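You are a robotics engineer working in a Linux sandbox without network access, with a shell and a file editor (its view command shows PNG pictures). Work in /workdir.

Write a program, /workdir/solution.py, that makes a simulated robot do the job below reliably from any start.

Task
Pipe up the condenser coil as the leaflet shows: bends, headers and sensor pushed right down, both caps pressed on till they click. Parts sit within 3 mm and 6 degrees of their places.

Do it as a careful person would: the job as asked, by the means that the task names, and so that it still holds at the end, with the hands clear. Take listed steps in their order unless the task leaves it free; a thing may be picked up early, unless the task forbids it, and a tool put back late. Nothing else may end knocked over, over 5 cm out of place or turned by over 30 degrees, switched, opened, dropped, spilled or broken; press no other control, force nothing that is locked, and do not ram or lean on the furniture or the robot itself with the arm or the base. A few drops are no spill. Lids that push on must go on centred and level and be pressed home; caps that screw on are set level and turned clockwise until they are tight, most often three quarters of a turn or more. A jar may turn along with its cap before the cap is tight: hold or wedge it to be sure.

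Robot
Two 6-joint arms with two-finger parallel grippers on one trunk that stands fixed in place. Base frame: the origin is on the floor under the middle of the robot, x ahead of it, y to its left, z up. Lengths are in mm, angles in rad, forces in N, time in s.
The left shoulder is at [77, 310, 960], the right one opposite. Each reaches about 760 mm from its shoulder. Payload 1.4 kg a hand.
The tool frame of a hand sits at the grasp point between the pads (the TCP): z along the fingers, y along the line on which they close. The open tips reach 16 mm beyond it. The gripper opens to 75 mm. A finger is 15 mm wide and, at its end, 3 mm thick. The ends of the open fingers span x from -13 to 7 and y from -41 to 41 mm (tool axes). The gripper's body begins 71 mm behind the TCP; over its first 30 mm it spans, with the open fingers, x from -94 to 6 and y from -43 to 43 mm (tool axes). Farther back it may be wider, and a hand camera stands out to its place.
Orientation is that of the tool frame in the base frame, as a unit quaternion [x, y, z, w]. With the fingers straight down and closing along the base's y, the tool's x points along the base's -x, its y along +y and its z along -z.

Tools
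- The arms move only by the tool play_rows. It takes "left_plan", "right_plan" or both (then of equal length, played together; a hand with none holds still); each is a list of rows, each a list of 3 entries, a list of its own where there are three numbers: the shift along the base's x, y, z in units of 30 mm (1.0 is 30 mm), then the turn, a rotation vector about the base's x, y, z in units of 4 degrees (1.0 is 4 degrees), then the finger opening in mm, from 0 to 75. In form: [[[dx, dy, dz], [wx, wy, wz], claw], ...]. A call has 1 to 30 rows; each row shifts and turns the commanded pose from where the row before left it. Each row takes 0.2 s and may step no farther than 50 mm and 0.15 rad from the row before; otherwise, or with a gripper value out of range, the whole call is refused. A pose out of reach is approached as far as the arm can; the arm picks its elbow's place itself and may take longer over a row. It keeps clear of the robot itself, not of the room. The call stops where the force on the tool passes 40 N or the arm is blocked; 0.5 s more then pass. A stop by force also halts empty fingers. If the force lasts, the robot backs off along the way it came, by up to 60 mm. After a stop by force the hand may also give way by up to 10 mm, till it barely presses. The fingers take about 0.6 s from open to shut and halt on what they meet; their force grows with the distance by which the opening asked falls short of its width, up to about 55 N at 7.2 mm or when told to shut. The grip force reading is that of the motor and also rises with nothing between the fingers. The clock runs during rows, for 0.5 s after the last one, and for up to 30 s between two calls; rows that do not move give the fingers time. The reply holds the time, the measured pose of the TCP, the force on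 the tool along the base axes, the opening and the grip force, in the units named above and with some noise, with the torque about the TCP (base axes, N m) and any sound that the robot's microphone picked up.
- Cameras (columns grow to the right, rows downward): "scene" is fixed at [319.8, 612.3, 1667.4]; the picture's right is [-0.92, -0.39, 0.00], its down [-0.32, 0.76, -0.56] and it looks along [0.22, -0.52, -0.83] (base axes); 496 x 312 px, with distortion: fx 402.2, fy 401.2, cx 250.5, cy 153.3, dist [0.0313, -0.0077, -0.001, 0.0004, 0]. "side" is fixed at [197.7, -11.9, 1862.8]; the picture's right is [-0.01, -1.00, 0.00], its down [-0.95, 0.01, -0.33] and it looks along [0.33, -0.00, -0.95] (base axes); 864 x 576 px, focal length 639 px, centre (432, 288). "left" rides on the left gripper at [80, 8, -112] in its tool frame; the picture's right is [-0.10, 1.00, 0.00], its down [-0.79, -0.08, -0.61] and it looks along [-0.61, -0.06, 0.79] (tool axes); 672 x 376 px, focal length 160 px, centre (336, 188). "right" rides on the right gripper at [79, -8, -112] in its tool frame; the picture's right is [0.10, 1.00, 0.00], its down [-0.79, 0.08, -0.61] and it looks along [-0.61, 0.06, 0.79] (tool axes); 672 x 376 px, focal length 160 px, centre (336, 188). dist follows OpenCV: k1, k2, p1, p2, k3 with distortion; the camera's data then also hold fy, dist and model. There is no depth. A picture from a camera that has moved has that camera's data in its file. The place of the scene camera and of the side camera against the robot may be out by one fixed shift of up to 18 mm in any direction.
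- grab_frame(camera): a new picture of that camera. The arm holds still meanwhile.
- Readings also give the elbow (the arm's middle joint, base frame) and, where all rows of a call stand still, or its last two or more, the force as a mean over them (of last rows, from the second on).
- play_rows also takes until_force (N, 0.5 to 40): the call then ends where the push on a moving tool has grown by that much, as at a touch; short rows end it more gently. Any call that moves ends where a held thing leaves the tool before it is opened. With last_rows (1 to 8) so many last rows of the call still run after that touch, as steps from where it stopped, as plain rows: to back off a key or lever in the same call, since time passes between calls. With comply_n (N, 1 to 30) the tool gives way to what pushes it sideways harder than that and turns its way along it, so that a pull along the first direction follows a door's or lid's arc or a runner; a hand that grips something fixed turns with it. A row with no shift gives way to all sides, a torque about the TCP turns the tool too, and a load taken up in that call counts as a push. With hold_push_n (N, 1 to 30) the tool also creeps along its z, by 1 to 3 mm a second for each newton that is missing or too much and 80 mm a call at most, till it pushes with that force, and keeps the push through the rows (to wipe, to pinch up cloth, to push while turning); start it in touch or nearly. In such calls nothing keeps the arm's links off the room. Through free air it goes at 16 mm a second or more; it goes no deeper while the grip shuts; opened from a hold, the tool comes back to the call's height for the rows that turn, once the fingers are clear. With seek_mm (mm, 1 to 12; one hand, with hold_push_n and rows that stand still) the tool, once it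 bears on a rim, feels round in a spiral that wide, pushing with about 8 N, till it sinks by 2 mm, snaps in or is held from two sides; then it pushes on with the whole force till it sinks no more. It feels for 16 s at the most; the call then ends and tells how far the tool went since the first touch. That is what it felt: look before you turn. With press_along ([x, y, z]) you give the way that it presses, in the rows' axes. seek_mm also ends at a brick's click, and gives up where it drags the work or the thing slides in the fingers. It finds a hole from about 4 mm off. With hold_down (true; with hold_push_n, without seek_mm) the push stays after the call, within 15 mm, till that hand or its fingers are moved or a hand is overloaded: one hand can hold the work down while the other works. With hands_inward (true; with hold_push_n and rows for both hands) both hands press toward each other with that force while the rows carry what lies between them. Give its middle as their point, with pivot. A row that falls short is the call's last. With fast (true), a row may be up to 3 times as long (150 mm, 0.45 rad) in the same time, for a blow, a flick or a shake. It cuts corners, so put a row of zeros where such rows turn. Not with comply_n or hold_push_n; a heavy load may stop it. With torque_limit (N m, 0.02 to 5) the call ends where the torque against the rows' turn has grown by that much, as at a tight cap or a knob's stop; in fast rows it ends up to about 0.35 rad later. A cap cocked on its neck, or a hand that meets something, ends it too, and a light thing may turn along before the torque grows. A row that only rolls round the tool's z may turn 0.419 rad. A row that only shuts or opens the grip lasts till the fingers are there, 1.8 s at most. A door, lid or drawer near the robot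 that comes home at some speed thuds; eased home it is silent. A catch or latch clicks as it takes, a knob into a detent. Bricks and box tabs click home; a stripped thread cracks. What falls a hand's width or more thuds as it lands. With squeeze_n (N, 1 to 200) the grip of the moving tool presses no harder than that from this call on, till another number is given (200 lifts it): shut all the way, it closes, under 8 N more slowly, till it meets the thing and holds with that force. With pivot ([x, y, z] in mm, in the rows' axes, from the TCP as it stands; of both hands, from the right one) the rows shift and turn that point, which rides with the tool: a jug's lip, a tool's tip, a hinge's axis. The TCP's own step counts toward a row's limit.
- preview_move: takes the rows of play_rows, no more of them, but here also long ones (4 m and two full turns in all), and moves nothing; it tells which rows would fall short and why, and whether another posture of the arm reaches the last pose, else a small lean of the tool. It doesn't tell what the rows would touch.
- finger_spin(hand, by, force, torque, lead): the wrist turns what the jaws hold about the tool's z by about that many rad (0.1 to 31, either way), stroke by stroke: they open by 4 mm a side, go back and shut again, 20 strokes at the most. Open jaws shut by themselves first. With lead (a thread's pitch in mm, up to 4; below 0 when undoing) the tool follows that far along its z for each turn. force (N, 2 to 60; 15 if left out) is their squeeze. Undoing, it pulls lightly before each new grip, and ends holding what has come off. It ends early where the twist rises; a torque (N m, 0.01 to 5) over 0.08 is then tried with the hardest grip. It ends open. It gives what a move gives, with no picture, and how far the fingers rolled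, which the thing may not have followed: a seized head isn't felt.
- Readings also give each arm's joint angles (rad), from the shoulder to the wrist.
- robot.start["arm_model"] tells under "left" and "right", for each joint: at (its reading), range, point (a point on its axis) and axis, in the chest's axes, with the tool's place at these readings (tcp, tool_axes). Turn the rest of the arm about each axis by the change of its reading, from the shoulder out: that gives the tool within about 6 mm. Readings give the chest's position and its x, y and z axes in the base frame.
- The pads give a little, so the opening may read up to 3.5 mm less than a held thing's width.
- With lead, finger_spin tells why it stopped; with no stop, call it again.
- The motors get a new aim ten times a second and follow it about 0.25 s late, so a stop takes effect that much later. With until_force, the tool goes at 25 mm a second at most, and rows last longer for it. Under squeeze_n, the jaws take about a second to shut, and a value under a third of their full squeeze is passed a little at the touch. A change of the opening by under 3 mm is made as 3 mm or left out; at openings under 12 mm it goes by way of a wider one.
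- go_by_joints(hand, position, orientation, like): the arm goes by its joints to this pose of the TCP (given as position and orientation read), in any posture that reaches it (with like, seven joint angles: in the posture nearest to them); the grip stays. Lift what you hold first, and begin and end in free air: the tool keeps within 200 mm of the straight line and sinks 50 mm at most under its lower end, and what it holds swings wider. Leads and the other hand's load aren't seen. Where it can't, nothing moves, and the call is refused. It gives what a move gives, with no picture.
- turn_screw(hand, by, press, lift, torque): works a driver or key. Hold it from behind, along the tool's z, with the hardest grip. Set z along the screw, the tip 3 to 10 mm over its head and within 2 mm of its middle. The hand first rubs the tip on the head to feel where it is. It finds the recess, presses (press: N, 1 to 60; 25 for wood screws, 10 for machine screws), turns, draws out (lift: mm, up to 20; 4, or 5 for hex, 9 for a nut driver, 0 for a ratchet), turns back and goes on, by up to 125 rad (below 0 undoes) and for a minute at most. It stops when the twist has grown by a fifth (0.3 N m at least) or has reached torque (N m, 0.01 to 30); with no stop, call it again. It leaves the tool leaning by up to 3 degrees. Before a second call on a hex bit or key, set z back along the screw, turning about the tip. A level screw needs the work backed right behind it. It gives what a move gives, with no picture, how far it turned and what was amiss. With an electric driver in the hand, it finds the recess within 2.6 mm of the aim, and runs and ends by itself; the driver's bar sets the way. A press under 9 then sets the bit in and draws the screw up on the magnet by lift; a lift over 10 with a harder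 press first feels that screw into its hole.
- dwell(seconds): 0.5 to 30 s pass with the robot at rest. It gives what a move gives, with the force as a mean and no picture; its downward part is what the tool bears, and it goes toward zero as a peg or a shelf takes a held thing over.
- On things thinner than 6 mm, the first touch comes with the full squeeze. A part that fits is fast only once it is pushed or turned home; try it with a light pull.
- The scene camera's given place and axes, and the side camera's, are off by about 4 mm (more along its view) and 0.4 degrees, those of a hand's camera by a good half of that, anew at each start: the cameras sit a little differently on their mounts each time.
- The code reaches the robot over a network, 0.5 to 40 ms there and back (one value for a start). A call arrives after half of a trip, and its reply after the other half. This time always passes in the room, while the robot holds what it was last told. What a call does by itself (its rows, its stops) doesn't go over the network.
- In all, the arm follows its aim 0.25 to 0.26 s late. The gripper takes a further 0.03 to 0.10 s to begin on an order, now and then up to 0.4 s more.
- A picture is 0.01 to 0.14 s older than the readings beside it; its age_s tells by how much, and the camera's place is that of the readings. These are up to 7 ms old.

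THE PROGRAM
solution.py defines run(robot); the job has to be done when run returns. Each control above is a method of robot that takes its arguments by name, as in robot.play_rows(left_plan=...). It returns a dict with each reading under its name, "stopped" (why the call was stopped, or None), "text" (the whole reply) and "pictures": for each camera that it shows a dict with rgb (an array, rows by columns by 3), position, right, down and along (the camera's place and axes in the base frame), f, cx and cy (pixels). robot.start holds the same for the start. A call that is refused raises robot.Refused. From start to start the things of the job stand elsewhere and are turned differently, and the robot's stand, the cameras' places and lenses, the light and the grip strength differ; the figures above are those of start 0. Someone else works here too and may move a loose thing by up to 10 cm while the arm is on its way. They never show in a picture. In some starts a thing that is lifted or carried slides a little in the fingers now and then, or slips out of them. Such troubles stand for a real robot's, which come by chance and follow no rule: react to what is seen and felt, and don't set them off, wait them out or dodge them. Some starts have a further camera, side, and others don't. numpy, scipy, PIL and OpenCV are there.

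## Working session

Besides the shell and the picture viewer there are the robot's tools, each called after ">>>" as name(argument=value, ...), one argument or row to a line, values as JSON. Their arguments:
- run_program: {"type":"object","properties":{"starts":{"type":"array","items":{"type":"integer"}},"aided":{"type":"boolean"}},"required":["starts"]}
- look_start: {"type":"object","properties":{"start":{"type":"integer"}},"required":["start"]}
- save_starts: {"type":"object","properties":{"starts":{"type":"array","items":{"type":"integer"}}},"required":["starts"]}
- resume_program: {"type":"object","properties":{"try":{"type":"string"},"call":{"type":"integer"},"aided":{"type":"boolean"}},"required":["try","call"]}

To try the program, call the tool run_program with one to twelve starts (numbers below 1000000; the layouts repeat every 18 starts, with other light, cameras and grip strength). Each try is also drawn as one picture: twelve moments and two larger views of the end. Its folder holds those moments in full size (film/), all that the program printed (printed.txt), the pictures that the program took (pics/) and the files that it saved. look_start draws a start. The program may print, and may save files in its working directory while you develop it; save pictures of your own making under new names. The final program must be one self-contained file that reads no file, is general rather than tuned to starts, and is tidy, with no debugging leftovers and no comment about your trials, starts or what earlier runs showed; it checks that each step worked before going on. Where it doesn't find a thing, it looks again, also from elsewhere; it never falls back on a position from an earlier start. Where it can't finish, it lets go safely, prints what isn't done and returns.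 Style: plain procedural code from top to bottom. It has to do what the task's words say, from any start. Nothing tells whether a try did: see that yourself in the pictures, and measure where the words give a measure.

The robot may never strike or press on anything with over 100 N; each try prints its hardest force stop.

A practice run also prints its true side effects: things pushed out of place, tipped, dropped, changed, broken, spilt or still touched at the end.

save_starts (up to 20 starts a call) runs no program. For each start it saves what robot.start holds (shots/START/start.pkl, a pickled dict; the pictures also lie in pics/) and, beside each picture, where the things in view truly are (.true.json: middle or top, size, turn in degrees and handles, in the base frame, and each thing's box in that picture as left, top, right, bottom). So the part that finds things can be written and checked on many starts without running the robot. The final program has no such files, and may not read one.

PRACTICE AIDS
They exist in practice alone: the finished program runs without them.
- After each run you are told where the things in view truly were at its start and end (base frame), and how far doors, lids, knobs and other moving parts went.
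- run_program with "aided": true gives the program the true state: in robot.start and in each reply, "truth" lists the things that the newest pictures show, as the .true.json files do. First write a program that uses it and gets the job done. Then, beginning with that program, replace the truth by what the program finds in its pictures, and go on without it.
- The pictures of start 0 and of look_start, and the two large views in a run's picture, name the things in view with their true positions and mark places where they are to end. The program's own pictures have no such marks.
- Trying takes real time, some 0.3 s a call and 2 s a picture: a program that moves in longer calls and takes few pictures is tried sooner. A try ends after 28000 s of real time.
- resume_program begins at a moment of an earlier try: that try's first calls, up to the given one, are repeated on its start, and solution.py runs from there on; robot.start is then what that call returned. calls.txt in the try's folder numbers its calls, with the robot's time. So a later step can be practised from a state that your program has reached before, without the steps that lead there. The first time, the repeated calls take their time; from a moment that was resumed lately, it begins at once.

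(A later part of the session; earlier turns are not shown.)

```bash
cd /workdir && cat p/c_vision.py p/d_arm.py
```

```text
# ---------------------------------------------------------------- fitting shapes to pictures

SWELL = 0.3  # how far, in pixels, blur and shading may shift all of an outline outwards or inwards


def view(picture):
    U, _, V = np.linalg.svd(np.array([picture['right'], picture['down'], picture['along']]).T)
    return SimpleNamespace(T=frame(U @ V, picture['position']), rgb=np.array(picture['rgb']), blind=[],
                           f=np.array([picture['f'], picture.get('fy', picture['f'])]), dist=picture.get('dist'),
                           c=np.array([picture['cx'], picture['cy']]) - 0.5)


def pixels(v, X):
    """Where points given in the camera's axes appear in its picture."""
    x = X[..., :2] / np.maximum(X[..., 2:], 1.0)
    if v.dist is not None:
        k1, k2, p1, p2, k3 = v.dist
        a, b, r = x[..., 0], x[..., 1], np.minimum((x * x).sum(-1), 2)
        g = 1 + k1 * r + k2 * r ** 2 + k3 * r ** 3
        x = np.stack([a * g + 2 * p1 * a * b + p2 * (r + 2 * a * a), b * g + p1 * (r + 2 * b * b) + 2 * p2 * a * b], -1)
    return x * v.f + v.c


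def sample(image, uv):
    flat = uv.reshape(-1, uv.shape[-2], 2).astype(np.float32)
    parts = [cv2.remap(image, flat[k:k + 30000], None, cv2.INTER_LINEAR, borderMode=cv2.BORDER_REPLICATE)
             for k in range(0, len(flat), 30000)]
    return np.concatenate(parts).reshape(uv.shape[:-1] + image.shape[2:])


def paint(v, shape, T, others, fine):
    """A map of the colour expected at each pixel (plus 16 on the shape itself), and the shape's piece outlines."""
    h, w = v.rgb.shape[:2]
    pieces, own = [*shape, *others, *v.blind], len(shape)
    ends = np.cumsum([0] + [len(X) for _, X in pieces])
    X = np.vstack([X for _, X in pieces])
    W = np.vstack([carry(T, X[:ends[own]]), X[ends[own]:]])
    C = carry(inv(v.T), W)
    uv = pixels(v, C)
    low, high = (pick.reduceat(np.c_[uv, C[:, 2], W[:, 2]], ends[:-1]) for pick in (np.minimum, np.maximum))
    first, last = np.maximum(low[:own, :2].min(0) - 4, 0), np.minimum(high[:own, :2].max(0) + 4, (w, h))
    shown = (low[:, 2] > 12) & (high[:, :2] > first).all(1) & (low[:, :2] < last).all(1)
    beneath = (high[:, 3] - low[:, 3] < 1e-6) | (high[:, 3] < min(low[:own, 3].min(), v.T[2, 3]))
    depth = np.linalg.norm(np.add.reduceat(C, ends[:-1]), axis=1) / np.diff(ends) + 1000 * beneath
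    label, hulls = np.zeros((h * fine, w * fine), np.uint8), []
    for k in sorted(np.flatnonzero(shown), key=lambda k: -depth[k]):
        colour, rim = pieces[k][0], ends[k] + cv2.convexHull(uv[ends[k]:ends[k + 1]].astype(np.float32), returnPoints=False)[:, 0]
        cv2.fillConvexPoly(label, np.round(((uv[rim] + 0.5) * fine - 0.5) * 16).astype(np.int32), int(colour + 16 * (k < own)), 8, 4)
        if k < own and colour != GREY:
            hulls.append((colour, X[rim], uv[rim]))
    return label, hulls


def outline(v, shape, T, others=(), fine=3):
    """Visible edge points, one to a pixel: rows of point (3), pixel (2), normal (2), colour inside and outside."""
    label, hulls = paint(v, shape, T, others, fine)
    rows = [np.zeros((0, 8))]
    for colour, X, uv in hulls:
        side = np.roll(uv, -1, 0) - uv
        length = np.hypot(*side.T) + 1e-9
        run = np.r_[0, np.cumsum(length)]
        t = np.arange(0.5, run[-1], 1.0)
        k = np.searchsorted(run, t) - 1
        a = ((t - run[k]) / length[k])[:, None]
        rows.append(np.c_[X[k] * (1 - a) + np.roll(X, -1, 0)[k] * a, uv[k] + side[k] * a,
                          side[k, 1] / length[k], -side[k, 0] / length[k], np.full(len(k), colour)])
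    o = np.vstack(rows)
    o = o[((o[:, 3:5] > 4) & (o[:, 3:5] < np.array(v.rgb.shape[1::-1]) - 5)).all(1)]
    steps = np.array([-1.6, -0.6, 0.7, 1.5, 2.3])[:, None, None]
    across = ((o[:, 3:5] + steps * o[:, 5:7] + 0.5) * fine).astype(int)
    seen = label[across[..., 1], across[..., 0]]
    beyond = seen[2] % 16
    clean = (seen[:2] == o[:, 7] + 16).all(0) & (seen[2:] % 16 == beyond).all(0) & (beyond != o[:, 7]) & (beyond != HIDDEN)
    sunk = (beyond == SLATE) & (carry(T, o[:, :3])[:, 2] < BLOCK + 0.5)
    return np.c_[o, beyond][clean & ~sunk]


def contrast(o):
    """The change of hue expected across each edge point, or of brightness where the hue is alike.

    Against the pale background brightness counts a little too, as the rim of a shiny part is often dark.
    """
    step = COLOUR[o[:, 7].astype(int)] - COLOUR[o[:, 8].astype(int)]
    hue = step - step.mean(1, keepdims=True)
    size = np.linalg.norm(hue, axis=1, keepdims=True)
    return np.where(size > 35, hue / np.maximum(size, 1) - 0.08 * (o[:, 8:] == GREY), np.sign(step.mean(1, keepdims=True)) / 4)


def edges(v, o, reach):
    """How far along its normal each edge point truly lies, and how strong the edge is there."""
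    d = np.arange(-reach - 1, reach + 1.01, 0.5)
    spots = (o[:, None, 3:5] + d[:, None] * o[:, None, 5:7]).astype(np.float32)
    profile = cv2.remap(v.rgb.astype(np.float32), spots, None, cv2.INTER_CUBIC, borderMode=cv2.BORDER_REPLICATE)
    g = np.einsum('nkc,nc->nk', profile[:, :-2] - profile[:, 2:], contrast(o))
    k = np.argmax(g[:, 1:-1] * np.exp(-0.5 * (d[2:-2] / reach) ** 2), 1) + 1
    a, b, c = (g[np.arange(len(g)), k + step] for step in (-1, 0, 1))
    return d[k + 1] + 0.25 * np.clip((a - c) / np.minimum(a - 2 * b + c, -1e-6), -2, 2), b


def edge_motion(v, T, o):
    """How each edge point moves along its normal with a twist of the shape, and with a swelling of the outline."""
    A = inv(v.T) @ T
    C, n = carry(A, o[:, :3]), o[:, 5:7] * v.f
    g = np.c_[n / C[:, 2:], -(n * C[:, :2]).sum(1) / C[:, 2] ** 2] @ A[:3, :3]
    return np.c_[g, np.cross(o[:, :3], g), np.ones(len(o))]


def fit(views, shape, T, cov, reaches=(4, 3, 2, 1.5, 1.5), others=(), expected=None):
    """Refine a pose from its outlines. cov is the doubt about the expected pose (T if none), in the shape's axes."""
    expected = T if expected is None else expected
    prior = np.zeros((7, 7))
    prior[:6, :6], prior[6, 6] = np.linalg.inv(cov), 1 / SWELL ** 2
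    for reach in reaches:
        seen = [(v, o) for v, o in ((v, outline(v, shape, T, others)) for v in views) if len(o)]
        if not seen:
            return SimpleNamespace(T=expected, cov=cov, score=0.0, count=0, points=0)
        d, strength = np.hstack([edges(v, o, reach) for v, o in seen])
        J = np.vstack([edge_motion(v, T, o) for v, o in seen])
        x, x0 = np.zeros(7), np.r_[untwist(inv(T) @ expected), 0]
        for _ in range(5):
            w = np.clip((strength - 2) / 8, 0, 1) / (1 + ((d - J @ x) / (reach / 5)) ** 2) * 2 / reach ** 2
            H = J.T @ (J * w[:, None]) + prior
            x = np.linalg.solve(H, J.T @ (w * d) + prior @ x0)
        T = T @ twist(x[:6])
    good = (abs(d - J @ x) < 0.6) & (strength > 4)
    return SimpleNamespace(T=T, cov=np.linalg.inv(H)[:6, :6], score=good.mean(), count=good.sum(), points=len(good))


def grid(span, step):
    axes = [np.arange(-(s // step), s // step + 1) * step for s in span]
    return np.stack(np.meshgrid(*axes), -1).reshape(-1, len(span))


def search(v, shape, T, cov, span, step=2, others=(), tries=3):
    """Fit a shape that may lie as far as span from T along each of the world's axes."""
    o = outline(v, shape, T, others)
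    if len(o) < 10:
        return fit([v], shape, T, cov, others=others)
    o = o[::max(1, len(o) // 200)]
    shifts, soft, n = grid(span, step) @ T[:3, :3], cv2.GaussianBlur(v.rgb.astype(np.float32), (0, 0), 1.5), 1.5 * o[:, 5:7]
    uv = pixels(v, carry(inv(v.T) @ T, o[:, :3] + shifts[:, None]))
    merit = np.clip(((sample(soft, uv - n) - sample(soft, uv + n)) * contrast(o)).sum(2), -20, 20).mean(1)
    fits = []
    for _ in range(tries):
        best = shifts[merit.argmax()]
        merit[np.linalg.norm(shifts - best, axis=1) < 2.5 * step] = -99
        fits.append(fit([v], shape, T @ frame(p=best), cov, (4, 3, 3, 2, 1.5, 1.5), others, T))
    return max(fits, key=worth)


def worth(f):
    return f.count * f.score


def hue(rgb):
    return 3 * (rgb - rgb.mean(-1, keepdims=True)) / (rgb.sum(-1, keepdims=True) + 30)


def likeness(v, colour):
    """For each pixel, how much it looks like that colour (0 to 1)."""
    if not hasattr(v, 'like'):
        h = cv2.GaussianBlur(hue(v.rgb.astype(np.float32)), (0, 0), 0.6)
        h -= np.median(h[::4, ::4].reshape(-1, 3), 0)
        size, v.like = np.linalg.norm(h, axis=-1), {}
        for c in (COPPER, RED, BLUE, YELLOW, SLATE):
            ideal = hue(COLOUR[c]).astype(np.float32)
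            full = np.linalg.norm(ideal)
            angle = np.arccos(np.clip(h @ ideal / (size + 1e-6) / full, -1, 1))
            vivid = np.clip(size / full * 2.5 - 0.3, 0, 1) * (np.clip(size / full * 4 - 1.4, 0, 1) if c == BLUE else 1)
            v.like[c] = (255 * vivid * np.exp(-0.5 * (angle / 0.27) ** 2)).astype(np.uint8)
        v.like[GREY] = 255 - np.max([v.like[c] for c in (COPPER, RED, BLUE, YELLOW)], 0)
    return v.like[colour] / np.float32(255)


def spot_coil(v, centre, span, yaws):
    """A rough pose of the coil, from where its mouths and its five coloured rings match the picture."""
    marks = [(COPPER, m + [0, 0, -5]) for m in MOUTHS] + [(GREY, m + [0, PITCH / 2, -12]) for m in MOUTHS]
    marks += [(colour, p) for colour, c in RINGS for p in ring(c + [0, 0, PLATE], 10.5, n=10)]
    colours, points = np.array([m[0] for m in marks]), np.array([m[1] for m in marks])
    images, found = {c: likeness(v, c) for c in set(colours)}, []
    for yaw in yaws:
        for places in np.array_split(centre + grid(span, 3), 12):
            uv = pixels(v, carry(inv(v.T), places[:, None] + carry(at(0, 0, 0, yaw), points)))
            merit = sum(sample(image, uv[:, colours == c]).sum(1) for c, image in images.items())
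            found.append((merit.max(), at(*places[merit.argmax()], yaw)))
    return max(found, key=lambda f: f[0])[1]


# ---------------------------------------------------------------- the arms

SIDE = {'left': 1, 'right': -1}
UPPER, FORE, WRIST, HAND, OFFSET = 264.0, 252.2, 73.85, 166.45, 43.85
STRAIGHT = 0.24  # the elbow's reading when the arm is stretched
LOW = np.radians([-147, -87, 16.6, -87, 3, -116.5])
HIGH = np.radians([172, 117, 174, 87, 177, 116.5])
BERTH = np.array([0, 0, -90, 0, 18, 0])  # degrees to keep from these limits: the elbow may be straight, the wrist not
STIFFNESS = np.array([80, 80, 80, 10, 10, 10]) * 1000.0  # N mm per rad
FRICTION = np.radians([0.35, 0.75, 0.8, 0.5, 0.4, 0.5])  # how far a joint trails its command
PLAY = np.radians([0.15, 0.04, 0.01, 0.01, 0.02, 0.03])  # how far a link trails its motor
FLEX = np.radians([0, 0.14, -0.14, 0.54, 1.53, 0]) / 1000  # how far a link sags, per N mm of a 1 kg hand
# The unknowns of an arm: joint offsets, the pose of its base and the pose of its camera on the hand.
USUAL = np.r_[np.radians([0, 0, 0.7, 0, 0, 0]), 0, 0, 0, np.radians([0, -1.05, 0]), np.zeros(6)]
DOUBT = np.r_[np.radians([0.5, 0.4, 0.5, 1.5, 1.5, 2]), 14, 14, 3, np.radians([0.3, 0.3, 0.4]),
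              2, 1.7, 1.5, np.radians([0.2, 0.2, 0.2])]
BOW = np.array([0, -0.49, 1, -0.51, 0, 0])  # bends the elbow without turning the hand
SCATTER = spread(0.4, 0.4, 0.35, 0.1, 0.1, 0.08)  # what the model leaves unexplained, at the tool


def shoulder(hand):
    return np.array([60, 300 * SIDE[hand], 960.0])


def bearing_of(hand, T):
    return np.degrees(np.arctan2(*(T[:3, 3] - shoulder(hand))[1::-1]))


def forward(hand, q):
    s, pitch = SIDE[hand], q[1] + q[2] + q[3]
    slopes, links = np.array([q[1], q[1] + q[2] - STRAIGHT, pitch]), np.array([UPPER, FORE, WRIST])
    A = turn('z', -s * q[0])
    R = A @ turn('y', pitch) @ turn('x', -s * (q[4] - np.pi / 2)) @ turn('z', -s * q[5])
    return frame(R, shoulder(hand) + A @ [20 + links @ np.sin(slopes), 0, links @ np.cos(slopes)] + R @ [OFFSET, 0, HAND])


def inverse(hand, T):
    """Joint angles for one pose or many, and the reach that the arm has to spare."""
    s, R = SIDE[hand], T[..., :3, :3]
    w = T[..., :3, 3] - R @ [OFFSET, 0, HAND] - shoulder(hand)
    bearing = np.arctan2(w[..., 1], w[..., 0])
    c, n = np.cos(bearing)[..., None], np.sin(bearing)[..., None]
    ahead, aside = c * R[..., 0, :] + n * R[..., 1, :], c * R[..., 1, :] - n * R[..., 0, :]
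    pitch = np.arctan2(ahead[..., 2], R[..., 2, 2]) % (2 * np.pi)
    r, h = np.hypot(w[..., 0], w[..., 1]) - 20 - WRIST * np.sin(pitch), w[..., 2] - WRIST * np.cos(pitch)
    elbow = np.arccos(np.clip((r * r + h * h - UPPER ** 2 - FORE ** 2) / (2 * UPPER * FORE), -1, 1))
    lift = np.arctan2(r, h) - np.arctan2(FORE * np.sin(elbow), UPPER + FORE * np.cos(elbow))
    q = np.stack([-s * bearing, lift, elbow + STRAIGHT, pitch - lift - elbow - STRAIGHT,
                  np.pi / 2 + s * np.arcsin(np.clip(aside[..., 2], -1, 1)), -s * np.arctan2(aside[..., 0], aside[..., 1])], -1)
    return q, UPPER + FORE - np.hypot(r, h)


def jacobian(hand, q):
    """The tool's twist, in its own axes, for each joint."""
    back = inv(forward(hand, q))
    return np.array([untwist(back @ forward(hand, q + step)) for step in 1e-5 * np.eye(6)]).T / 1e-5


def torques(hand, q, force, point=(0, 0, 0)):
    """The joint torques of a force (base axes) at a point of the tool."""
    force = forward(hand, q)[:3, :3].T @ force
    return jacobian(hand, q).T @ np.r_[force, np.cross(point, force)]


def pointing(x, y, z, bearing, tilt, roll=0):
    """A tool pose whose fingers lean from straight down towards a bearing; at roll 0 the camera is underneath."""
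    return frame(turn('z', np.radians(bearing)) @ turn('y', np.radians(180 - tilt)) @ turn('z', np.radians(roll)), (x, y, z))


def read_pose(hand):
    q = np.delete(np.array(S.reading[hand + '_joint angles']), 2)
    return frame(forward(hand, q)[:3, :3], S.reading[hand + '_position'])


def set_up_arm(hand):
    T = read_pose(hand)
    q = inverse(hand, T)[0]
    S.arms[hand] = SimpleNamespace(
        q=q, command=T, opening=75.0, held=None, model=USUAL.copy(), cov=np.diag(DOUBT ** 2), drift=np.eye(4),
        mount=inv(T) @ view(S.reading['pictures'][hand]).T, slack=np.zeros(6), settled=0, tremor=1.0)


def base_error(hand):
    pivot = frame(p=shoulder(hand))
    return pivot @ twist(S.arms[hand].model[6:12]) @ inv(pivot)


def joint_error(hand, q):
    arm = S.arms[hand]
    return arm.model[:6] + FLEX * torques(hand, q, [0, 0, -9.81], (-44, 0, -120)) - PLAY * arm.slack


def lost_reach(hand):
    """An arm whose wrist is offset falls short of its readings the more, the straighter it is, and so loses this much reach."""
    model = S.arms[hand].model
    return 190 * abs(model[3] + 0.75 * model[2])


def bowed(hand, q):
    """The joint angles that stand for that shortfall."""
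    elbow, k = max(q[2] - STRAIGHT, 0.15), lost_reach(hand) * (1 / UPPER + 1 / FORE)
    return q + BOW * (np.hypot(elbow, k / elbow) - elbow)


def unbowed(hand, q):
    elbow, k = q[2] - STRAIGHT, lost_reach(hand) * (1 / UPPER + 1 / FORE)
    square = max(elbow ** 2, 2 * k)
    return q + BOW * (np.sqrt((square + np.sqrt(abs(square ** 2 - 4 * k * k))) / 2) - elbow)


def tool_pose(hand):
    """Where the tool truly is."""
    arm = S.arms[hand]
    return base_error(hand) @ forward(hand, bowed(hand, arm.q) + joint_error(hand, arm.q)) @ arm.drift


def camera_mount(hand):
    return S.arms[hand].mount @ twist(S.arms[hand].model[12:])


def joints_for(hand, T):
    """The joint readings at which the tool truly is at T."""
    q = inverse(hand, inv(base_error(hand)) @ T @ inv(S.arms[hand].drift))[0]
    return np.clip(unbowed(hand, q - joint_error(hand, q - joint_error(hand, q))), LOW, HIGH)


def spare_reach(hand, T):
    return inverse(hand, inv(base_error(hand)) @ T)[1] - lost_reach(hand)


def margin(hand, T):
    """How far poses are from the end of the arm's reach (mm) and from the limits of its joints (degrees)."""
    q, reach = inverse(hand, inv(base_error(hand)) @ T)
    q = q - S.arms[hand].model[:6]
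    return np.minimum(reach - lost_reach(hand), (np.degrees(np.minimum(q - LOW, HIGH - q)) - BERTH).min(-1))


def take_reading(reading):
    S.reading = reading
    S.heard += [line for line in reading['text'].split('\n') if line.startswith('heard')]
    for hand, arm in S.arms.items():
        arm.q = inverse(hand, read_pose(hand))[0]
        arm.slack = np.clip((commanded(hand) - arm.q) / np.radians(0.1), -1, 1)


def commanded(hand):
    return inverse(hand, S.arms[hand].command)[0]


def play(hand, joints, opening=None, **options):
    """Command these joint angles, one row each. Returns why the call was stopped, if it was."""
    arm = S.arms[hand]
    arm.opening = arm.opening if opening is None else float(opening)
    for first in range(0, len(joints), 30):
        rows, aim = [], arm.command
        for q in joints[first:first + 30]:
            T = forward(hand, np.clip(q, LOW, HIGH))
            T[:3, 3] = aim[:3, 3] + (T[:3, 3] - aim[:3, 3]).round(1)  # as the robot rounds it
            spin = Rotation.from_matrix(T[:3, :3] @ aim[:3, :3].T).as_rotvec(degrees=True)
            rows.append([((T[:3, 3] - aim[:3, 3]) / 30).tolist(), (spin / 4).tolist(), arm.opening])
            aim = T
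        try:
            reading = S.robot.play_rows(**{hand + '_plan': rows}, **options)
        except S.robot.Refused as refusal:
            raise Trouble(f'a move was refused ({refusal})')
        arm.command = aim
        take_reading(reading)
        if reading['stopped'] or 'out of reach' in reading['text']:  # the robot goes on from where it has got to
            arm.command, arm.settled = read_pose(hand), 0
            note('STOP', reading['stopped'] or reading['text'][reading['text'].index('out of reach'):][:150])
        if reading['stopped']:
            return reading['stopped']
    return None


def steps(hand, q0, q1, length=30, angle=0.11):
    """Joint angles from q0 to q1, so close that no row moves or turns the tool by more than is given."""
    count = 1
    while True:
        way = np.linspace(q0, q1, count + 1)
        poses = [forward(hand, q) for q in way]
        moves = np.array([untwist(inv(a) @ b) for a, b in zip(poses, poses[1:])])
        excess = max(np.linalg.norm(moves[:, :3], axis=1).max() / length, np.linalg.norm(moves[:, 3:], axis=1).max() / angle)
        if excess <= 1:
            return list(way[1:])
        count = max(count + 1, int(count * excess))


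def glance(hand):
    """A picture from a hand's camera, placed by the arm's model."""
    arm = S.arms[hand]
    v = view(S.robot.grab_frame(camera=hand)['pictures'][hand])
    arm.q, arm.drift = inverse(hand, v.T @ inv(arm.mount))[0], np.eye(4)
    place_view(hand, v)
    return v


def look(hand):
    """A glance. If it shows the coil, its place and the arm's model are corrected by that."""
    arm, v = S.arms[hand], glance(hand)
    mount = camera_mount(hand)
    A = np.hstack([jacobian(hand, arm.q), adjoint(inv(tool_pose(hand)) @ frame(p=shoulder(hand))), adjoint(mount)])
    to_coil = -adjoint(inv(S.coil) @ tool_pose(hand))
    A = to_coil @ A
    cov = A @ arm.cov @ A.T + to_coil @ SCATTER @ to_coil.T
    others = standing() + held_shape(hand, v.T)
    if np.trace(cov[:3, :3]) > 6 ** 2:
        start = spot_coil(v, S.coil[:3, 3], (48, 48, 24), [yaw_of(S.coil)])
        found = fit([v], COIL, start, cov, (6, 5, 4, 3, 2, 2, 1.5, 1.5), others, S.coil)
    else:
        found = fit([v], COIL, S.coil, cov, (3, 2, 1.5, 1.5), others)
    v.anchored = found.score > 0.55 and found.count > 100
    if v.anchored:
        gain = arm.cov @ A.T @ np.linalg.inv(cov)
        arm.model = arm.model + gain @ untwist(inv(S.coil) @ found.T)
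        arm.cov = arm.cov - gain @ (cov - found.cov) @ gain.T
        arm.drift = inv(tool_pose(hand)) @ S.coil @ inv(found.T) @ v.T @ inv(camera_mount(hand))
        place_view(hand, v)
    return v


def place_view(hand, v):
    T = tool_pose(hand)
    v.T, v.blind = T @ camera_mount(hand), moved(gripper_shape(S.reading[hand + '_width']), T)


def standing(skip=()):
    """The pieces of all parts that are not in a hand, in the world's axes."""
    parts = [part for part in S.parts if part.T is not None and not any(part is other for other in skip)]
    return [piece for part in parts for piece in moved(part.shape, part.T)]


def scenery(skip=()):
    return standing(skip) + moved(COIL + COIL_BODY, S.coil) + S.fixtures


def held_shape(hand, camera):
    part = S.arms[hand].held
    return moved(part.shape, camera @ part.grip) if part else []
```

```bash
cd /workdir && cat p/e_move.py p/g_grasp.py
```

```text
# ---------------------------------------------------------------- moving without touching

CORNER, CELL, CELLS = np.array([100, -750]), 2.0, (450, 750)
GAPS = (0, 2, 4, 6, 8, 12)
NEVER = -1000.0
LENS = np.array([80.0, 0, -112])
TREMOR = np.radians([0.3, 0.95, -0.85, 0.3, -0.35, 0.35])  # about each joint's friction, phased so that the tool moves little


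def gripper_points(opening):
    """Points on the fingers, the body and the camera, in the tool's axes."""
    points = []
    for z in np.r_[16:-20:-4, -20:-61:-8]:
        front, back, t, u = (np.interp(-z, -FINGER[:, 0], column) for column in FINGER[:, 1:].T)
        for a in np.linspace(0, 1, int((front - back) / 8) + 2):
            points += [[front + (back - front) * a, s * (opening / 2 + y), z] for y in (0, t + (u - t) * a) for s in (1, -1)]
    points += [[x, y, z] for x in np.linspace(-94, 6, 9) for y in np.linspace(-43, 43, 8) for z in (-68, -85)
               if z == -68 or x in (-94, 6) or abs(y) == 43]
    points += [p for z in (-105, -130, -160, -190, -220) for p in ring((-44, 0, z), 30, n=12)]
    points += [[x, 0, z] for x in range(-10, 80, 10) for z in (-130, -120)]
    camera = np.array([[0, 1, 0], [-0.79, 0, -0.61], [-0.61, 0, 0.79]])
    points += [LENS + np.array([a, b, c]) @ camera for a in np.linspace(-24, 24, 7) for b in (-16, -8, 0, 8, 16)
               for c in (-32, -24, -16, -8, 0) if b == -16 or c == 0]
    return np.array(points)


def relief(skip=(), taking=()):
    """Height maps of the table with all that is on it, grown by each of the GAPS.

    The sensor falls over at a touch, so it is grown three times as much unless it is to be taken.
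    """
    frail = [part for part in S.parts if part.kind == 'sensor' and part.T is not None and not part.seated
             and not any(part is other for other in [*skip, *taking])]
    firm = height_map(scenery(skip) + moved(LEAFLET, S.coil), TABLE)
    wary = height_map([piece for part in frail for piece in moved(part.shape, part.T)], 0)
    return [np.maximum(grown(firm, gap), grown(wary, 3 * gap)) for gap in GAPS]


def height_map(pieces, floor):
    """The rack and the holders are drawn a little low, as the fingertips may brush them."""
    heights = np.full(CELLS, floor, np.float32)
    for top, X in sorted(((X[:, 2].max() - 2 * (colour == SLATE), X) for colour, X in pieces), key=lambda piece: piece[0]):
        uv = ((X[:, :2] - CORNER)[:, ::-1] / CELL * 16).astype(np.int32)
        cv2.fillConvexPoly(heights, cv2.convexHull(uv), float(top), 8, 4)
    return heights


def grown(heights, gap):
    return cv2.dilate(heights, cv2.getStructuringElement(cv2.MORPH_ELLIPSE, (gap + 1, gap + 1))) + gap


def least_gap(maps, W):
    """For each row of points, the widest of the GAPS that they keep, or -5 if they touch."""
    i, j = np.moveaxis(np.clip(np.round((W[..., :2] - CORNER) / CELL).astype(int), 0, np.array(CELLS) - 1), -1, 0)
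    gaps = np.full(len(W), -5.0)
    for gap, heights in zip(GAPS, maps):
        gaps[(W[..., 2] > heights[i, j]).all(1)] = gap
    return gaps


def clearance(maps, poses, points):
    """The same for points that ride with each of these poses."""
    return np.concatenate([least_gap(maps, points @ some[:, :3, :3].transpose(0, 2, 1) + some[:, None, :3, 3])
                           for some in np.array_split(poses, len(poses) // 300 + 1)])


def in_sight(maps, poses, spot):
    """For each tool pose, how free the camera's view is of a spot given in the tool's axes (0 to 1)."""
    lines = [np.linspace(np.add(spot, (0, y, 0)), LENS + (0, y, 0), 26)[5:] for y in (-9, 0, 9)]
    return np.mean([np.interp(clearance(maps, poses, line), [-5, 0, 4], [0, 0.7, 1]) for line in lines], 0)


def reach_merit(hand, poses, lifts=(0, 20)):
    """How well tool poses suit an arm; far below 0 if not at all."""
    reach = np.min([margin(hand, up(z) @ poses) for z in lifts], 0)
    wrist = poses[:, :3, 3] + poses[:, :3, :3] @ [-OFFSET, 0, -HAND]
    return np.where((reach > -1) & (wrist[:, 1] * SIDE[hand] > -80), np.interp(reach, [-1, 2, 8, 20], [-200, 0, 20, 30]), NEVER)


def fitness(hand, poses, maps, points):
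    """The same, together with the room that these points of the hand have."""
    merit = reach_merit(hand, poses)
    ok = merit > NEVER
    merit[ok] += np.interp(clearance(maps, poses[ok], points), [-5, 0, 2, 4, 8], [NEVER, -25, 0, 15, 22])
    return merit


def hand_points(hand):
    arm = S.arms[hand]
    load = [X[::4] for _, X in held_shape(hand, camera_mount(hand))]
    return np.vstack([gripper_points(max(arm.opening, S.reading[hand + '_width']))] + load)


def rest_pose(hand):
    return pointing(330, 370 * SIDE[hand], 1010, 0, 10)


def raised(hand, T, height):
    """T lifted by that height, and drawn towards the shoulder as far as is needed to stay in reach."""
    inward = (shoulder(hand) - T[:3, 3]) * [1, 1, 0]
    options = np.array([frame(p=inward / np.linalg.norm(inward) * d + [0, 0, height]) @ T for d in range(0, 200, 10)])
    return options[np.argmax(spare_reach(hand, options) > 3)]


def free_way(hand, T, lifts):
    """The lowest way to T that keeps clear of everything, even if the arm sags on it."""
    maps, points, here, best = relief(), hand_points(hand), tool_pose(hand), None
    for first, last in sorted(((a, b) for a in lifts for b in lifts), key=sum):
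        stops = [raised(hand, pose, height) for pose, height in ((here, first), (T, last)) if height] + [T]
        way = [commanded(hand)]
        for stop in stops:
            way += steps(hand, way[-1], joints_for(hand, stop))
        error = base_error(hand), joint_error(hand, way[-1])
        fine = np.array([error[0] @ forward(hand, bowed(hand, q) + error[1]) for a, b in zip(way, way[1:]) for q in np.linspace(a, b, 5)[1:]])
        from_ends = np.minimum(*(np.linalg.norm(fine[:, :3, 3] - end[:3, 3], axis=1) for end in (here, T)))
        sagged = np.array([up(-sag) for sag in np.clip(from_ends / 2 - 5, 8, 30)]) @ fine
        gaps = np.minimum(clearance(maps, fine, points), clearance(maps, sagged, points) + 6)
        lack = np.maximum(np.minimum(from_ends / 3 - 5, 12) - gaps, 0).sum()
        if best is None or lack < best[0]:
            best = lack, way[1:]
        if lack == 0:
            break
    if best[0] > 0: note('lack', best[0])
    return best[1]


def travel(hand, T, opening=None):
    """Take the tool to T through free air. If it is stopped, it rises and tries a higher way."""
    arm = S.arms[hand]
    for lifts in ((0, 30, 70, 120, 200), (70, 120, 200)):
        way = free_way(hand, T, lifts)
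        arm.drift, arm.settled, arm.tremor = np.eye(4), 0, 1.0
        if not play(hand, eased(way), opening):
            return
        glide(hand, raised(hand, tool_pose(hand), 50))
        check_hold(hand)
    raise Trouble('a move was stopped')


def check_hold(hand):
    if S.arms[hand].held and S.reading[hand + '_width'] < 6:
        raise Trouble('the part is not in the hand')


def use(hand):
    """Park the hand that was last at work, unless it is this one."""
    if S.busy not in (hand, None):
        travel(S.busy, rest_pose(S.busy))
    S.busy = hand


def eased(way):
    """The same way with a gentle end, and a pause in which the arm comes to rest."""
    slowing = [0.4 * way[-2] + 0.6 * way[-1], 0.1 * way[-2] + 0.9 * way[-1]] if len(way) > 1 else []
    return way[:-1] + slowing + way[-1:] * 4


def trembling(way, first, last):
    sizes = np.linspace(first, last, len(way))
    return [q + (-1) ** k * size * TREMOR for k, (q, size) in enumerate(zip(way, sizes))]


def glide(hand, T, step=3, force=0, point=(0, 0, 0)):
    """A short straight move. A tremor that fades at its end keeps the joints from sticking short of T.

    With a force, each joint is commanded as far ahead as it will yield when that point of the tool presses down.
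    """
    arm = S.arms[hand]
    arm.slack = np.zeros(6)
    goal = joints_for(hand, T)
    goal = goal + torques(hand, goal, [0, 0, -force], point) / STIFFNESS
    way = steps(hand, commanded(hand), goal, step, 0.04)
    way = way + [goal] * (len(way) % 2)
    least, some, most = arm.tremor * np.array([0.6, 1.4, 1.8])
    stopped = play(hand, trembling(way, some, most) + trembling([goal] * 14, most, least) + [goal])
    arm.slack = np.zeros(6)
    return stopped


def miss(hand, T, point):
    return carry(tool_pose(hand), point) - carry(T, point)


def settle(hand, T, point, within=1.5, tries=4, height=4):
    """Glide to T in free air. Where the arm comes to rest is taken for its command, which cancels its sag."""
    arm = S.arms[hand]
    if margin(hand, T @ inv(arm.drift)) < -4:
        raise Trouble('a pose is out of reach')
    for _ in range(tries):
        stopped = glide(hand, T)
        if stopped and arm.tremor == 1 and not arm.held:  # fingertips that brush the table make much of the tremor
            arm.tremor = 0.5
            stopped = glide(hand, T)
        if stopped or np.linalg.norm(miss(hand, T, point)) > 35:
            arm.command, arm.settled = read_pose(hand), 0
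            raise Trouble('the arm is held up')
        trust, arm.settled = max(0.9 / (1 + arm.settled), 0.3), arm.settled + 1
        arm.command = forward(hand, arm.q * trust + commanded(hand) * (1 - trust))
        error = miss(hand, T, point)
        note('settle', error)
        if np.hypot(*error[:2]) < within and abs(error[2]) < height:
            break


def set_fingers(hand, opening):
    play(hand, [commanded(hand)] * 2, opening)
    return S.reading[hand + '_width']


# ---------------------------------------------------------------- choosing a grasp

TIP = np.array([3.0, 0, 16])  # the corner of the fingertips that is lowest when the camera is underneath
PAD = np.array([-4.0, 0, 7])  # the middle of the pads' ends
EDGE = np.array([-3.0, 0, 12.5])  # the point of the pads that can meet a thin part that lies on the table
CLEAR = 16  # how much wider than a part the fingers open
ASKEW = 15  # the fitness that is lost with each degree that a part leans as it is seated
SEAT, STAND, LAY = range(3)  # what is done with a part that is taken
CHOICES = [(20, SEAT), (20, STAND), (0, SEAT), (0, STAND), (20, LAY), (0, LAY)]  # in order of liking, with the fitness needed
CHOICES += [(least, aim) for least in (-30, -60, -100) for aim in (SEAT, STAND, LAY)]


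def grasp(R, spot, point, width, cost=0.0, clear=CLEAR, dip=0.0, flaw=0.0):
    """The tool turned by R in a part's axes, with a point of the tool at a spot of the part. It dips lower to grip."""
    return SimpleNamespace(T=frame(R, np.subtract(spot, R @ point)), width=width, opening=width + clear, cost=cost, dip=dip, flaw=flaw)


def pinches(bearings, tilts, height, width, past=0.0, cost=0.0, clear=CLEAR):
    """Grasps of something upright, with a level closing axis and the fingertips at that height, that far past its middle."""
    return [grasp(pointing(0, 0, 0, b, t)[:3, :3], carry(at(0, 0, height, b), (past, 0, 0)), TIP, width,
                  cost + 0.2 * abs(t - 35), clear) for b in bearings for t in tilts]


def cap_grasps(width):
    """The flatter the hand lies, the higher it has to grip to keep its camera off the table."""
    around = range(0, 360, 5)
    return (pinches(around, range(10, 53, 2), 5, width, 1.5) + pinches(around, [54], 8, width, 2, 8)
            + pinches(around, [56], 12.2, width, 0.5, 25))


def tube_grasps(spots, leans, width):
    """Grasps of a tube along x, with the fingers leaning along it."""
    return [grasp(turn('z', side) @ turn('y', np.radians(180 - lean)), spot, PAD, width, 0.15 * abs(lean) + 0.1 * abs(spot[0]))
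            for spot in spots for lean in leans for side in (0, np.pi)]


def header_grasps(r, stub):
    """A header is hard to place by eye when the camera looks along it from the level of its tube."""
    grasps = pinches(range(0, 360, 6), range(20, 78, 4), 75, 2 * stub, 3)
    grasps += tube_grasps([(x, 0, 60) for x in (-55, -35, 35, 55)], range(-30, 61, 6), 2 * r)
    for g in grasps:
        g.flaw = np.clip(80 - np.linalg.norm((carry(g.T, LENS) - [0, 0, 60])[1:]), 0, 50)
    return grasps


def across(spot, axis, width):
    """A hold on a tube: its spot, the lines along which the fingers may close, and its width."""
    return np.array(spot), ring((0, 0, 0), 1 / 1.004, axis, 40), width


def spanning(spot, slant, width):
    """A hold round the whole of a bend: on both legs, or slanting from one foot to the far shoulder."""
    return np.array(spot), np.outer((1, -1), turn('y', np.radians(-slant))[:, 0]), width


GRASPS = {
    'bend': (pinches((90, -90), [*range(14, 54, 2), *range(54, 59)], 11.5, 50.8, 1.2) + pinches((90, -90), [56], 12.3, 50.8, 1.2, 4)
             + tube_grasps([(0, 0, 36.65)], range(-30, 64, 3), 12.7)),
    'inlet header': header_grasps(9.5, 7.9),
    'outlet header': header_grasps(7.94, 6.35),
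    'red cap': cap_grasps(21.3),
    'blue cap': cap_grasps(18),
    'sensor': pinches(range(0, 360, 5), range(10, 66, 3), 30, 15.7, 2.5, clear=26),
}
HOLDS = {
    'bend': ([spanning((0, 0, 13), 0, 50.8)] + [spanning((-2.3 * s, 0, 16), a * s, 55.5) for s in (1, -1) for a in (25, 30, 35, 40, 45)]
             + [across((19.05 * np.cos(a), 0, 17.6 + 19.05 * np.sin(a)), (-np.sin(a), 0, np.cos(a)), 12.7) for a in np.radians(range(0, 181, 15))]
             + [across((x, 0, z), (0, 0, 1), 12.7) for x in (-19.05, 19.05) for z in (6, 12)]),
    'inlet header': [across((0, 0, 83), (0, 0, 1), 15.8)] + [across((x, 0, 60), (1, 0, 0), 19) for x in (-25, 25)],
    'outlet header': [across((0, 0, 83), (0, 0, 1), 12.7)] + [across((x, 0, 60), (1, 0, 0), 15.9) for x in (-25, 25)],
    'red cap': [across((0, 0, 10), (0, 0, 1), 21.3)],
    'blue cap': [across((0, 0, 10), (0, 0, 1), 18)],
    'sensor': [across((0, 0, 37), (0, 0, 1), 15.7)],
}
STEADY = ('bend', 'red cap', 'blue cap')  # parts that right themselves when they are stood a little askew
LYING = {'bend': 6.4, 'inlet header': 7, 'outlet header': 6.5, 'red cap': 11, 'blue cap': 9.3, 'sensor': 7.6}  # height of the foot


def fallen_grasps(part):
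    """Grasps of a part that lies anyhow, with a nearly level closing axis and the fingers at any lean.

    Where there is little room, the fingers barely open, and find the last of the way down by themselves.
    """
    grasps, above = [], part.T[2, :3]
    manners = (PAD, CLEAR, 3, 0), (EDGE, CLEAR, 3, 8), (EDGE, 6, 3, 14), (EDGE, 5, 7, 30), (EDGE, 5, 11, 50), (EDGE, 5, 14, 70)
    for spot, lines, width in HOLDS[part.kind]:
        for y in lines[abs(lines @ above) < 0.35]:
            z = (y * (y @ above) - above) / np.sqrt(1 - (y @ above) ** 2)
            cost = 80 * abs(y @ above) + 0.3 * np.linalg.norm(np.cross(y, spot - middle_of(part.kind)))
            for lean in range(-40, 53, 4):
                R = np.array([np.cross(y, z), y, z]).T @ turn('y', np.radians(-lean))
                grasps += [grasp(R, spot + dip * above, point, width, cost + 0.1 * abs(lean), clear, dip, flaw)
                           for point, clear, dip, flaw in manners]
    return grasps


def stances(kind, G):
    """The ways to leave a part on the table that is gripped from G (in its axes), with a merit for each."""
    roll = 0 if kind in TURNS else np.degrees(np.arctan2(G[1, 1], G[0, 1]))
    ways = [(100 - abs(a), up(TABLE) @ twist(np.r_[0, 0, 0, G[:3, 1] * np.radians(a)])) for a in ((0, 7, -7) if kind in STEADY else (0,))]
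    ways += [(0, up(TABLE + LYING[kind]) @ frame(turn('x', s * np.pi / 2)) @ at(0, 0, 0, -roll)) for s in (1, -1)]
    return [(merit, T) for merit, T in ways if abs((T @ G)[2, 1]) < 0.27 and (T @ G)[2, 2] < (-0.2 if merit else -0.4)]


def bare_table():
    return [np.full(CELLS, TABLE + gap, np.float32) for gap in GAPS]


def leaving_merit(kind, grasps):
    """For each grasp, the merit of the best way in which it can leave the part on the table: above 0 if that is upright."""
    merit, points = np.full(len(grasps), NEVER), gripper_points(40)
    for k, g in enumerate(grasps):
        for bonus, T in stances(kind, g.T):
            if carry(T @ g.T, points)[:, 2].min() > TABLE + (3 if bonus else -1):
                merit[k] = max(merit[k], bonus)
    return merit


def ways_round(kind, T):
    return [T @ at(0, 0, 0, angle) for angle in TURNS.get(kind, range(0, 360, 15))]


def seatings(kind, seat):
    """The poses in which a part can enter its seat. Where the arm's reach ends, a short part may lean a little."""
    return [leaning(T, angle) for angle in ((0, 2, 4, 6) if kind in STEADY else (0,)) for T in ways_round(kind, seat)]


def ratings(hand, kind, grasps, places, maps, wanted=True, taking=True):
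    """The fitness of each wanted grasp for a part at each of these places. Taking it also needs a good view of it."""
    poses, flaws = np.array([g.T for g in grasps]), np.array([g.flaw for g in grasps])
    openings = np.array([g.opening if taking else g.width + CLEAR for g in grasps])
    merit = np.full((len(places), len(poses)), NEVER)
    for opening in set(openings):
        points = gripper_points(opening)
        for row, T in zip(merit, places):
            some = wanted & (openings == opening) & (abs(poses[:, :3, 1] @ T[2, :3]) < (0.4 if taking else 0.27))
            row[some] = fitness(hand, T @ poses[some], maps, points)
            if taking:
                row[some] -= flaws[some] + 40 * (1 - in_sight(maps, T @ poses[some], PAD))
            else:
                row[some] -= ASKEW * lean_of(T)
    return merit


def plan(parts, grasps, targets, least, whim, wish=None):
    """The best part, hand and grasp, of those with at least that fitness at the part and at one of the targets, if any.

    whim varies the choice, and wish gives each hand a further merit for each grasp.
    """
    kind, options = parts[0].kind, []
    before, after = relief(taking=parts), relief(parts if len(parts) == 1 else ())
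    for hand in SIDE:
        taking = ratings(hand, kind, grasps, [part.T for part in parts], before, wish[hand] > NEVER / 2 if wish else True)
        putting = ratings(hand, kind, grasps, targets, after, taking.max(0) >= least, False).max(0) if targets else least
        merit = np.where((taking >= least) & (putting >= least), taking + putting, NEVER)
        merit += S.random.normal(0, whim, merit.shape) - [g.cost for g in grasps] + (wish[hand] if wish else 0)
        for row, part in zip(merit, parts):
            row += 10 * (part.T[2, 3] < TABLE + 3) + SIDE[hand] * part.T[1, 3] / 20  # leave what both hands can reach
            options.append(SimpleNamespace(merit=row.max(), part=part, hand=hand, grasp=grasps[row.argmax()], targets=targets))
    best = max(options, key=lambda option: option.merit)
    return best if best.merit > NEVER / 2 else None


def free_spots(kind, stance=up(TABLE)):
    """Poses in which such a part can rest on the table in that stance, with room around it."""
    spots = np.array([at(x, y, 0, yaw) for x in range(370, 660, 30) for y in range(-480, 481, 30) for yaw in range(0, 360, 30)])
    around = np.vstack([ring((*X.mean(0)[:2], TABLE + 12.5), r, n=8) for _, X in moved(SHAPES[kind], stance) for r in (8, 20)])
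    return spots[clearance(relief(), spots, around) == GAPS[-1]] @ stance


def handy_spots(kind, seat, least):
    """Free places on the table from which a part is taken well with the grasp that best suits its seat.

    There are two lists: the best places, and the best of those that the other hand can reach too.
    """
    maps, grasps, suits = relief(), GRASPS[kind], {}
    for hand, side in SIDE.items():
        taking = ratings(hand, kind, grasps, [at(430, 250 * side, TABLE, yaw) for yaw in range(0, 360, 30)], bare_table()).max(0)
        seating = ratings(hand, kind, grasps, seatings(kind, seat), maps, taking >= least, False).max(0)
        worse = np.minimum(taking, seating)
        suits[hand] = np.where(worse >= least, worse - [g.cost / 2 for g in grasps], NEVER)
    hand = max(SIDE, key=lambda name: suits[name].max())
    if suits[hand].max() == NEVER:
        return []
    g, spots = grasps[suits[hand].argmax()], free_spots(kind)
    merit = fitness(hand, spots @ g.T, maps, gripper_points(g.opening)) - 40 * (1 - in_sight(maps, spots @ g.T, PAD))
    order = np.argsort(np.linalg.norm(spots[:, :2, 3] - [430, 250 * SIDE[hand]], axis=1) / 100 - merit)
    spots = spots[order[merit[order] >= least]]
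    return [[T for spot in some[:30 if kind in TURNS else 6] for T in ways_round(kind, spot)]
            for some in (spots, spots[abs(spots[:, 1, 3]) < 70]) if len(some)]


def choose(parts, job, wish=None):
    """A plan that leads straight to the seat if there is a good one, or else to a spot where the grip is changed."""
    upright = [part for part in parts if lean_of(part.T) < 9 or part is job.part and job.entered]
    fallen = [(part, fallen_grasps(part)) for part in parts if not wish and not any(part is other for other in upright)]
    leaving, whim, seats = {}, min(2 * job.tries, 8), seatings(job.kind, job.seat)
    for least, aim in sorted(CHOICES, key=lambda choice: job.set_down * choice[1]):
        option = None
        if upright and aim != LAY:
            for targets in [seats] if aim == SEAT else handy_spots(job.kind, job.seat, least):
                option = option or plan(upright, GRASPS[job.kind], targets, least, whim, wish)
        for k, (part, grasps) in enumerate(fallen):
            if not option and aim == SEAT and job.kind not in STEADY:
                option = plan([part], grasps, seats, least, whim)
            elif not option and aim != SEAT:
                leaving[k] = leaving[k] if k in leaving else leaving_merit(job.kind, grasps)
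                merit = np.where((leaving[k] > 0) | (aim == LAY), leaving[k], NEVER)
                option = plan([part], grasps, [], least, whim, dict.fromkeys(SIDE, merit))
        if option:
            option.direct = aim == SEAT
            return option
    return None
```

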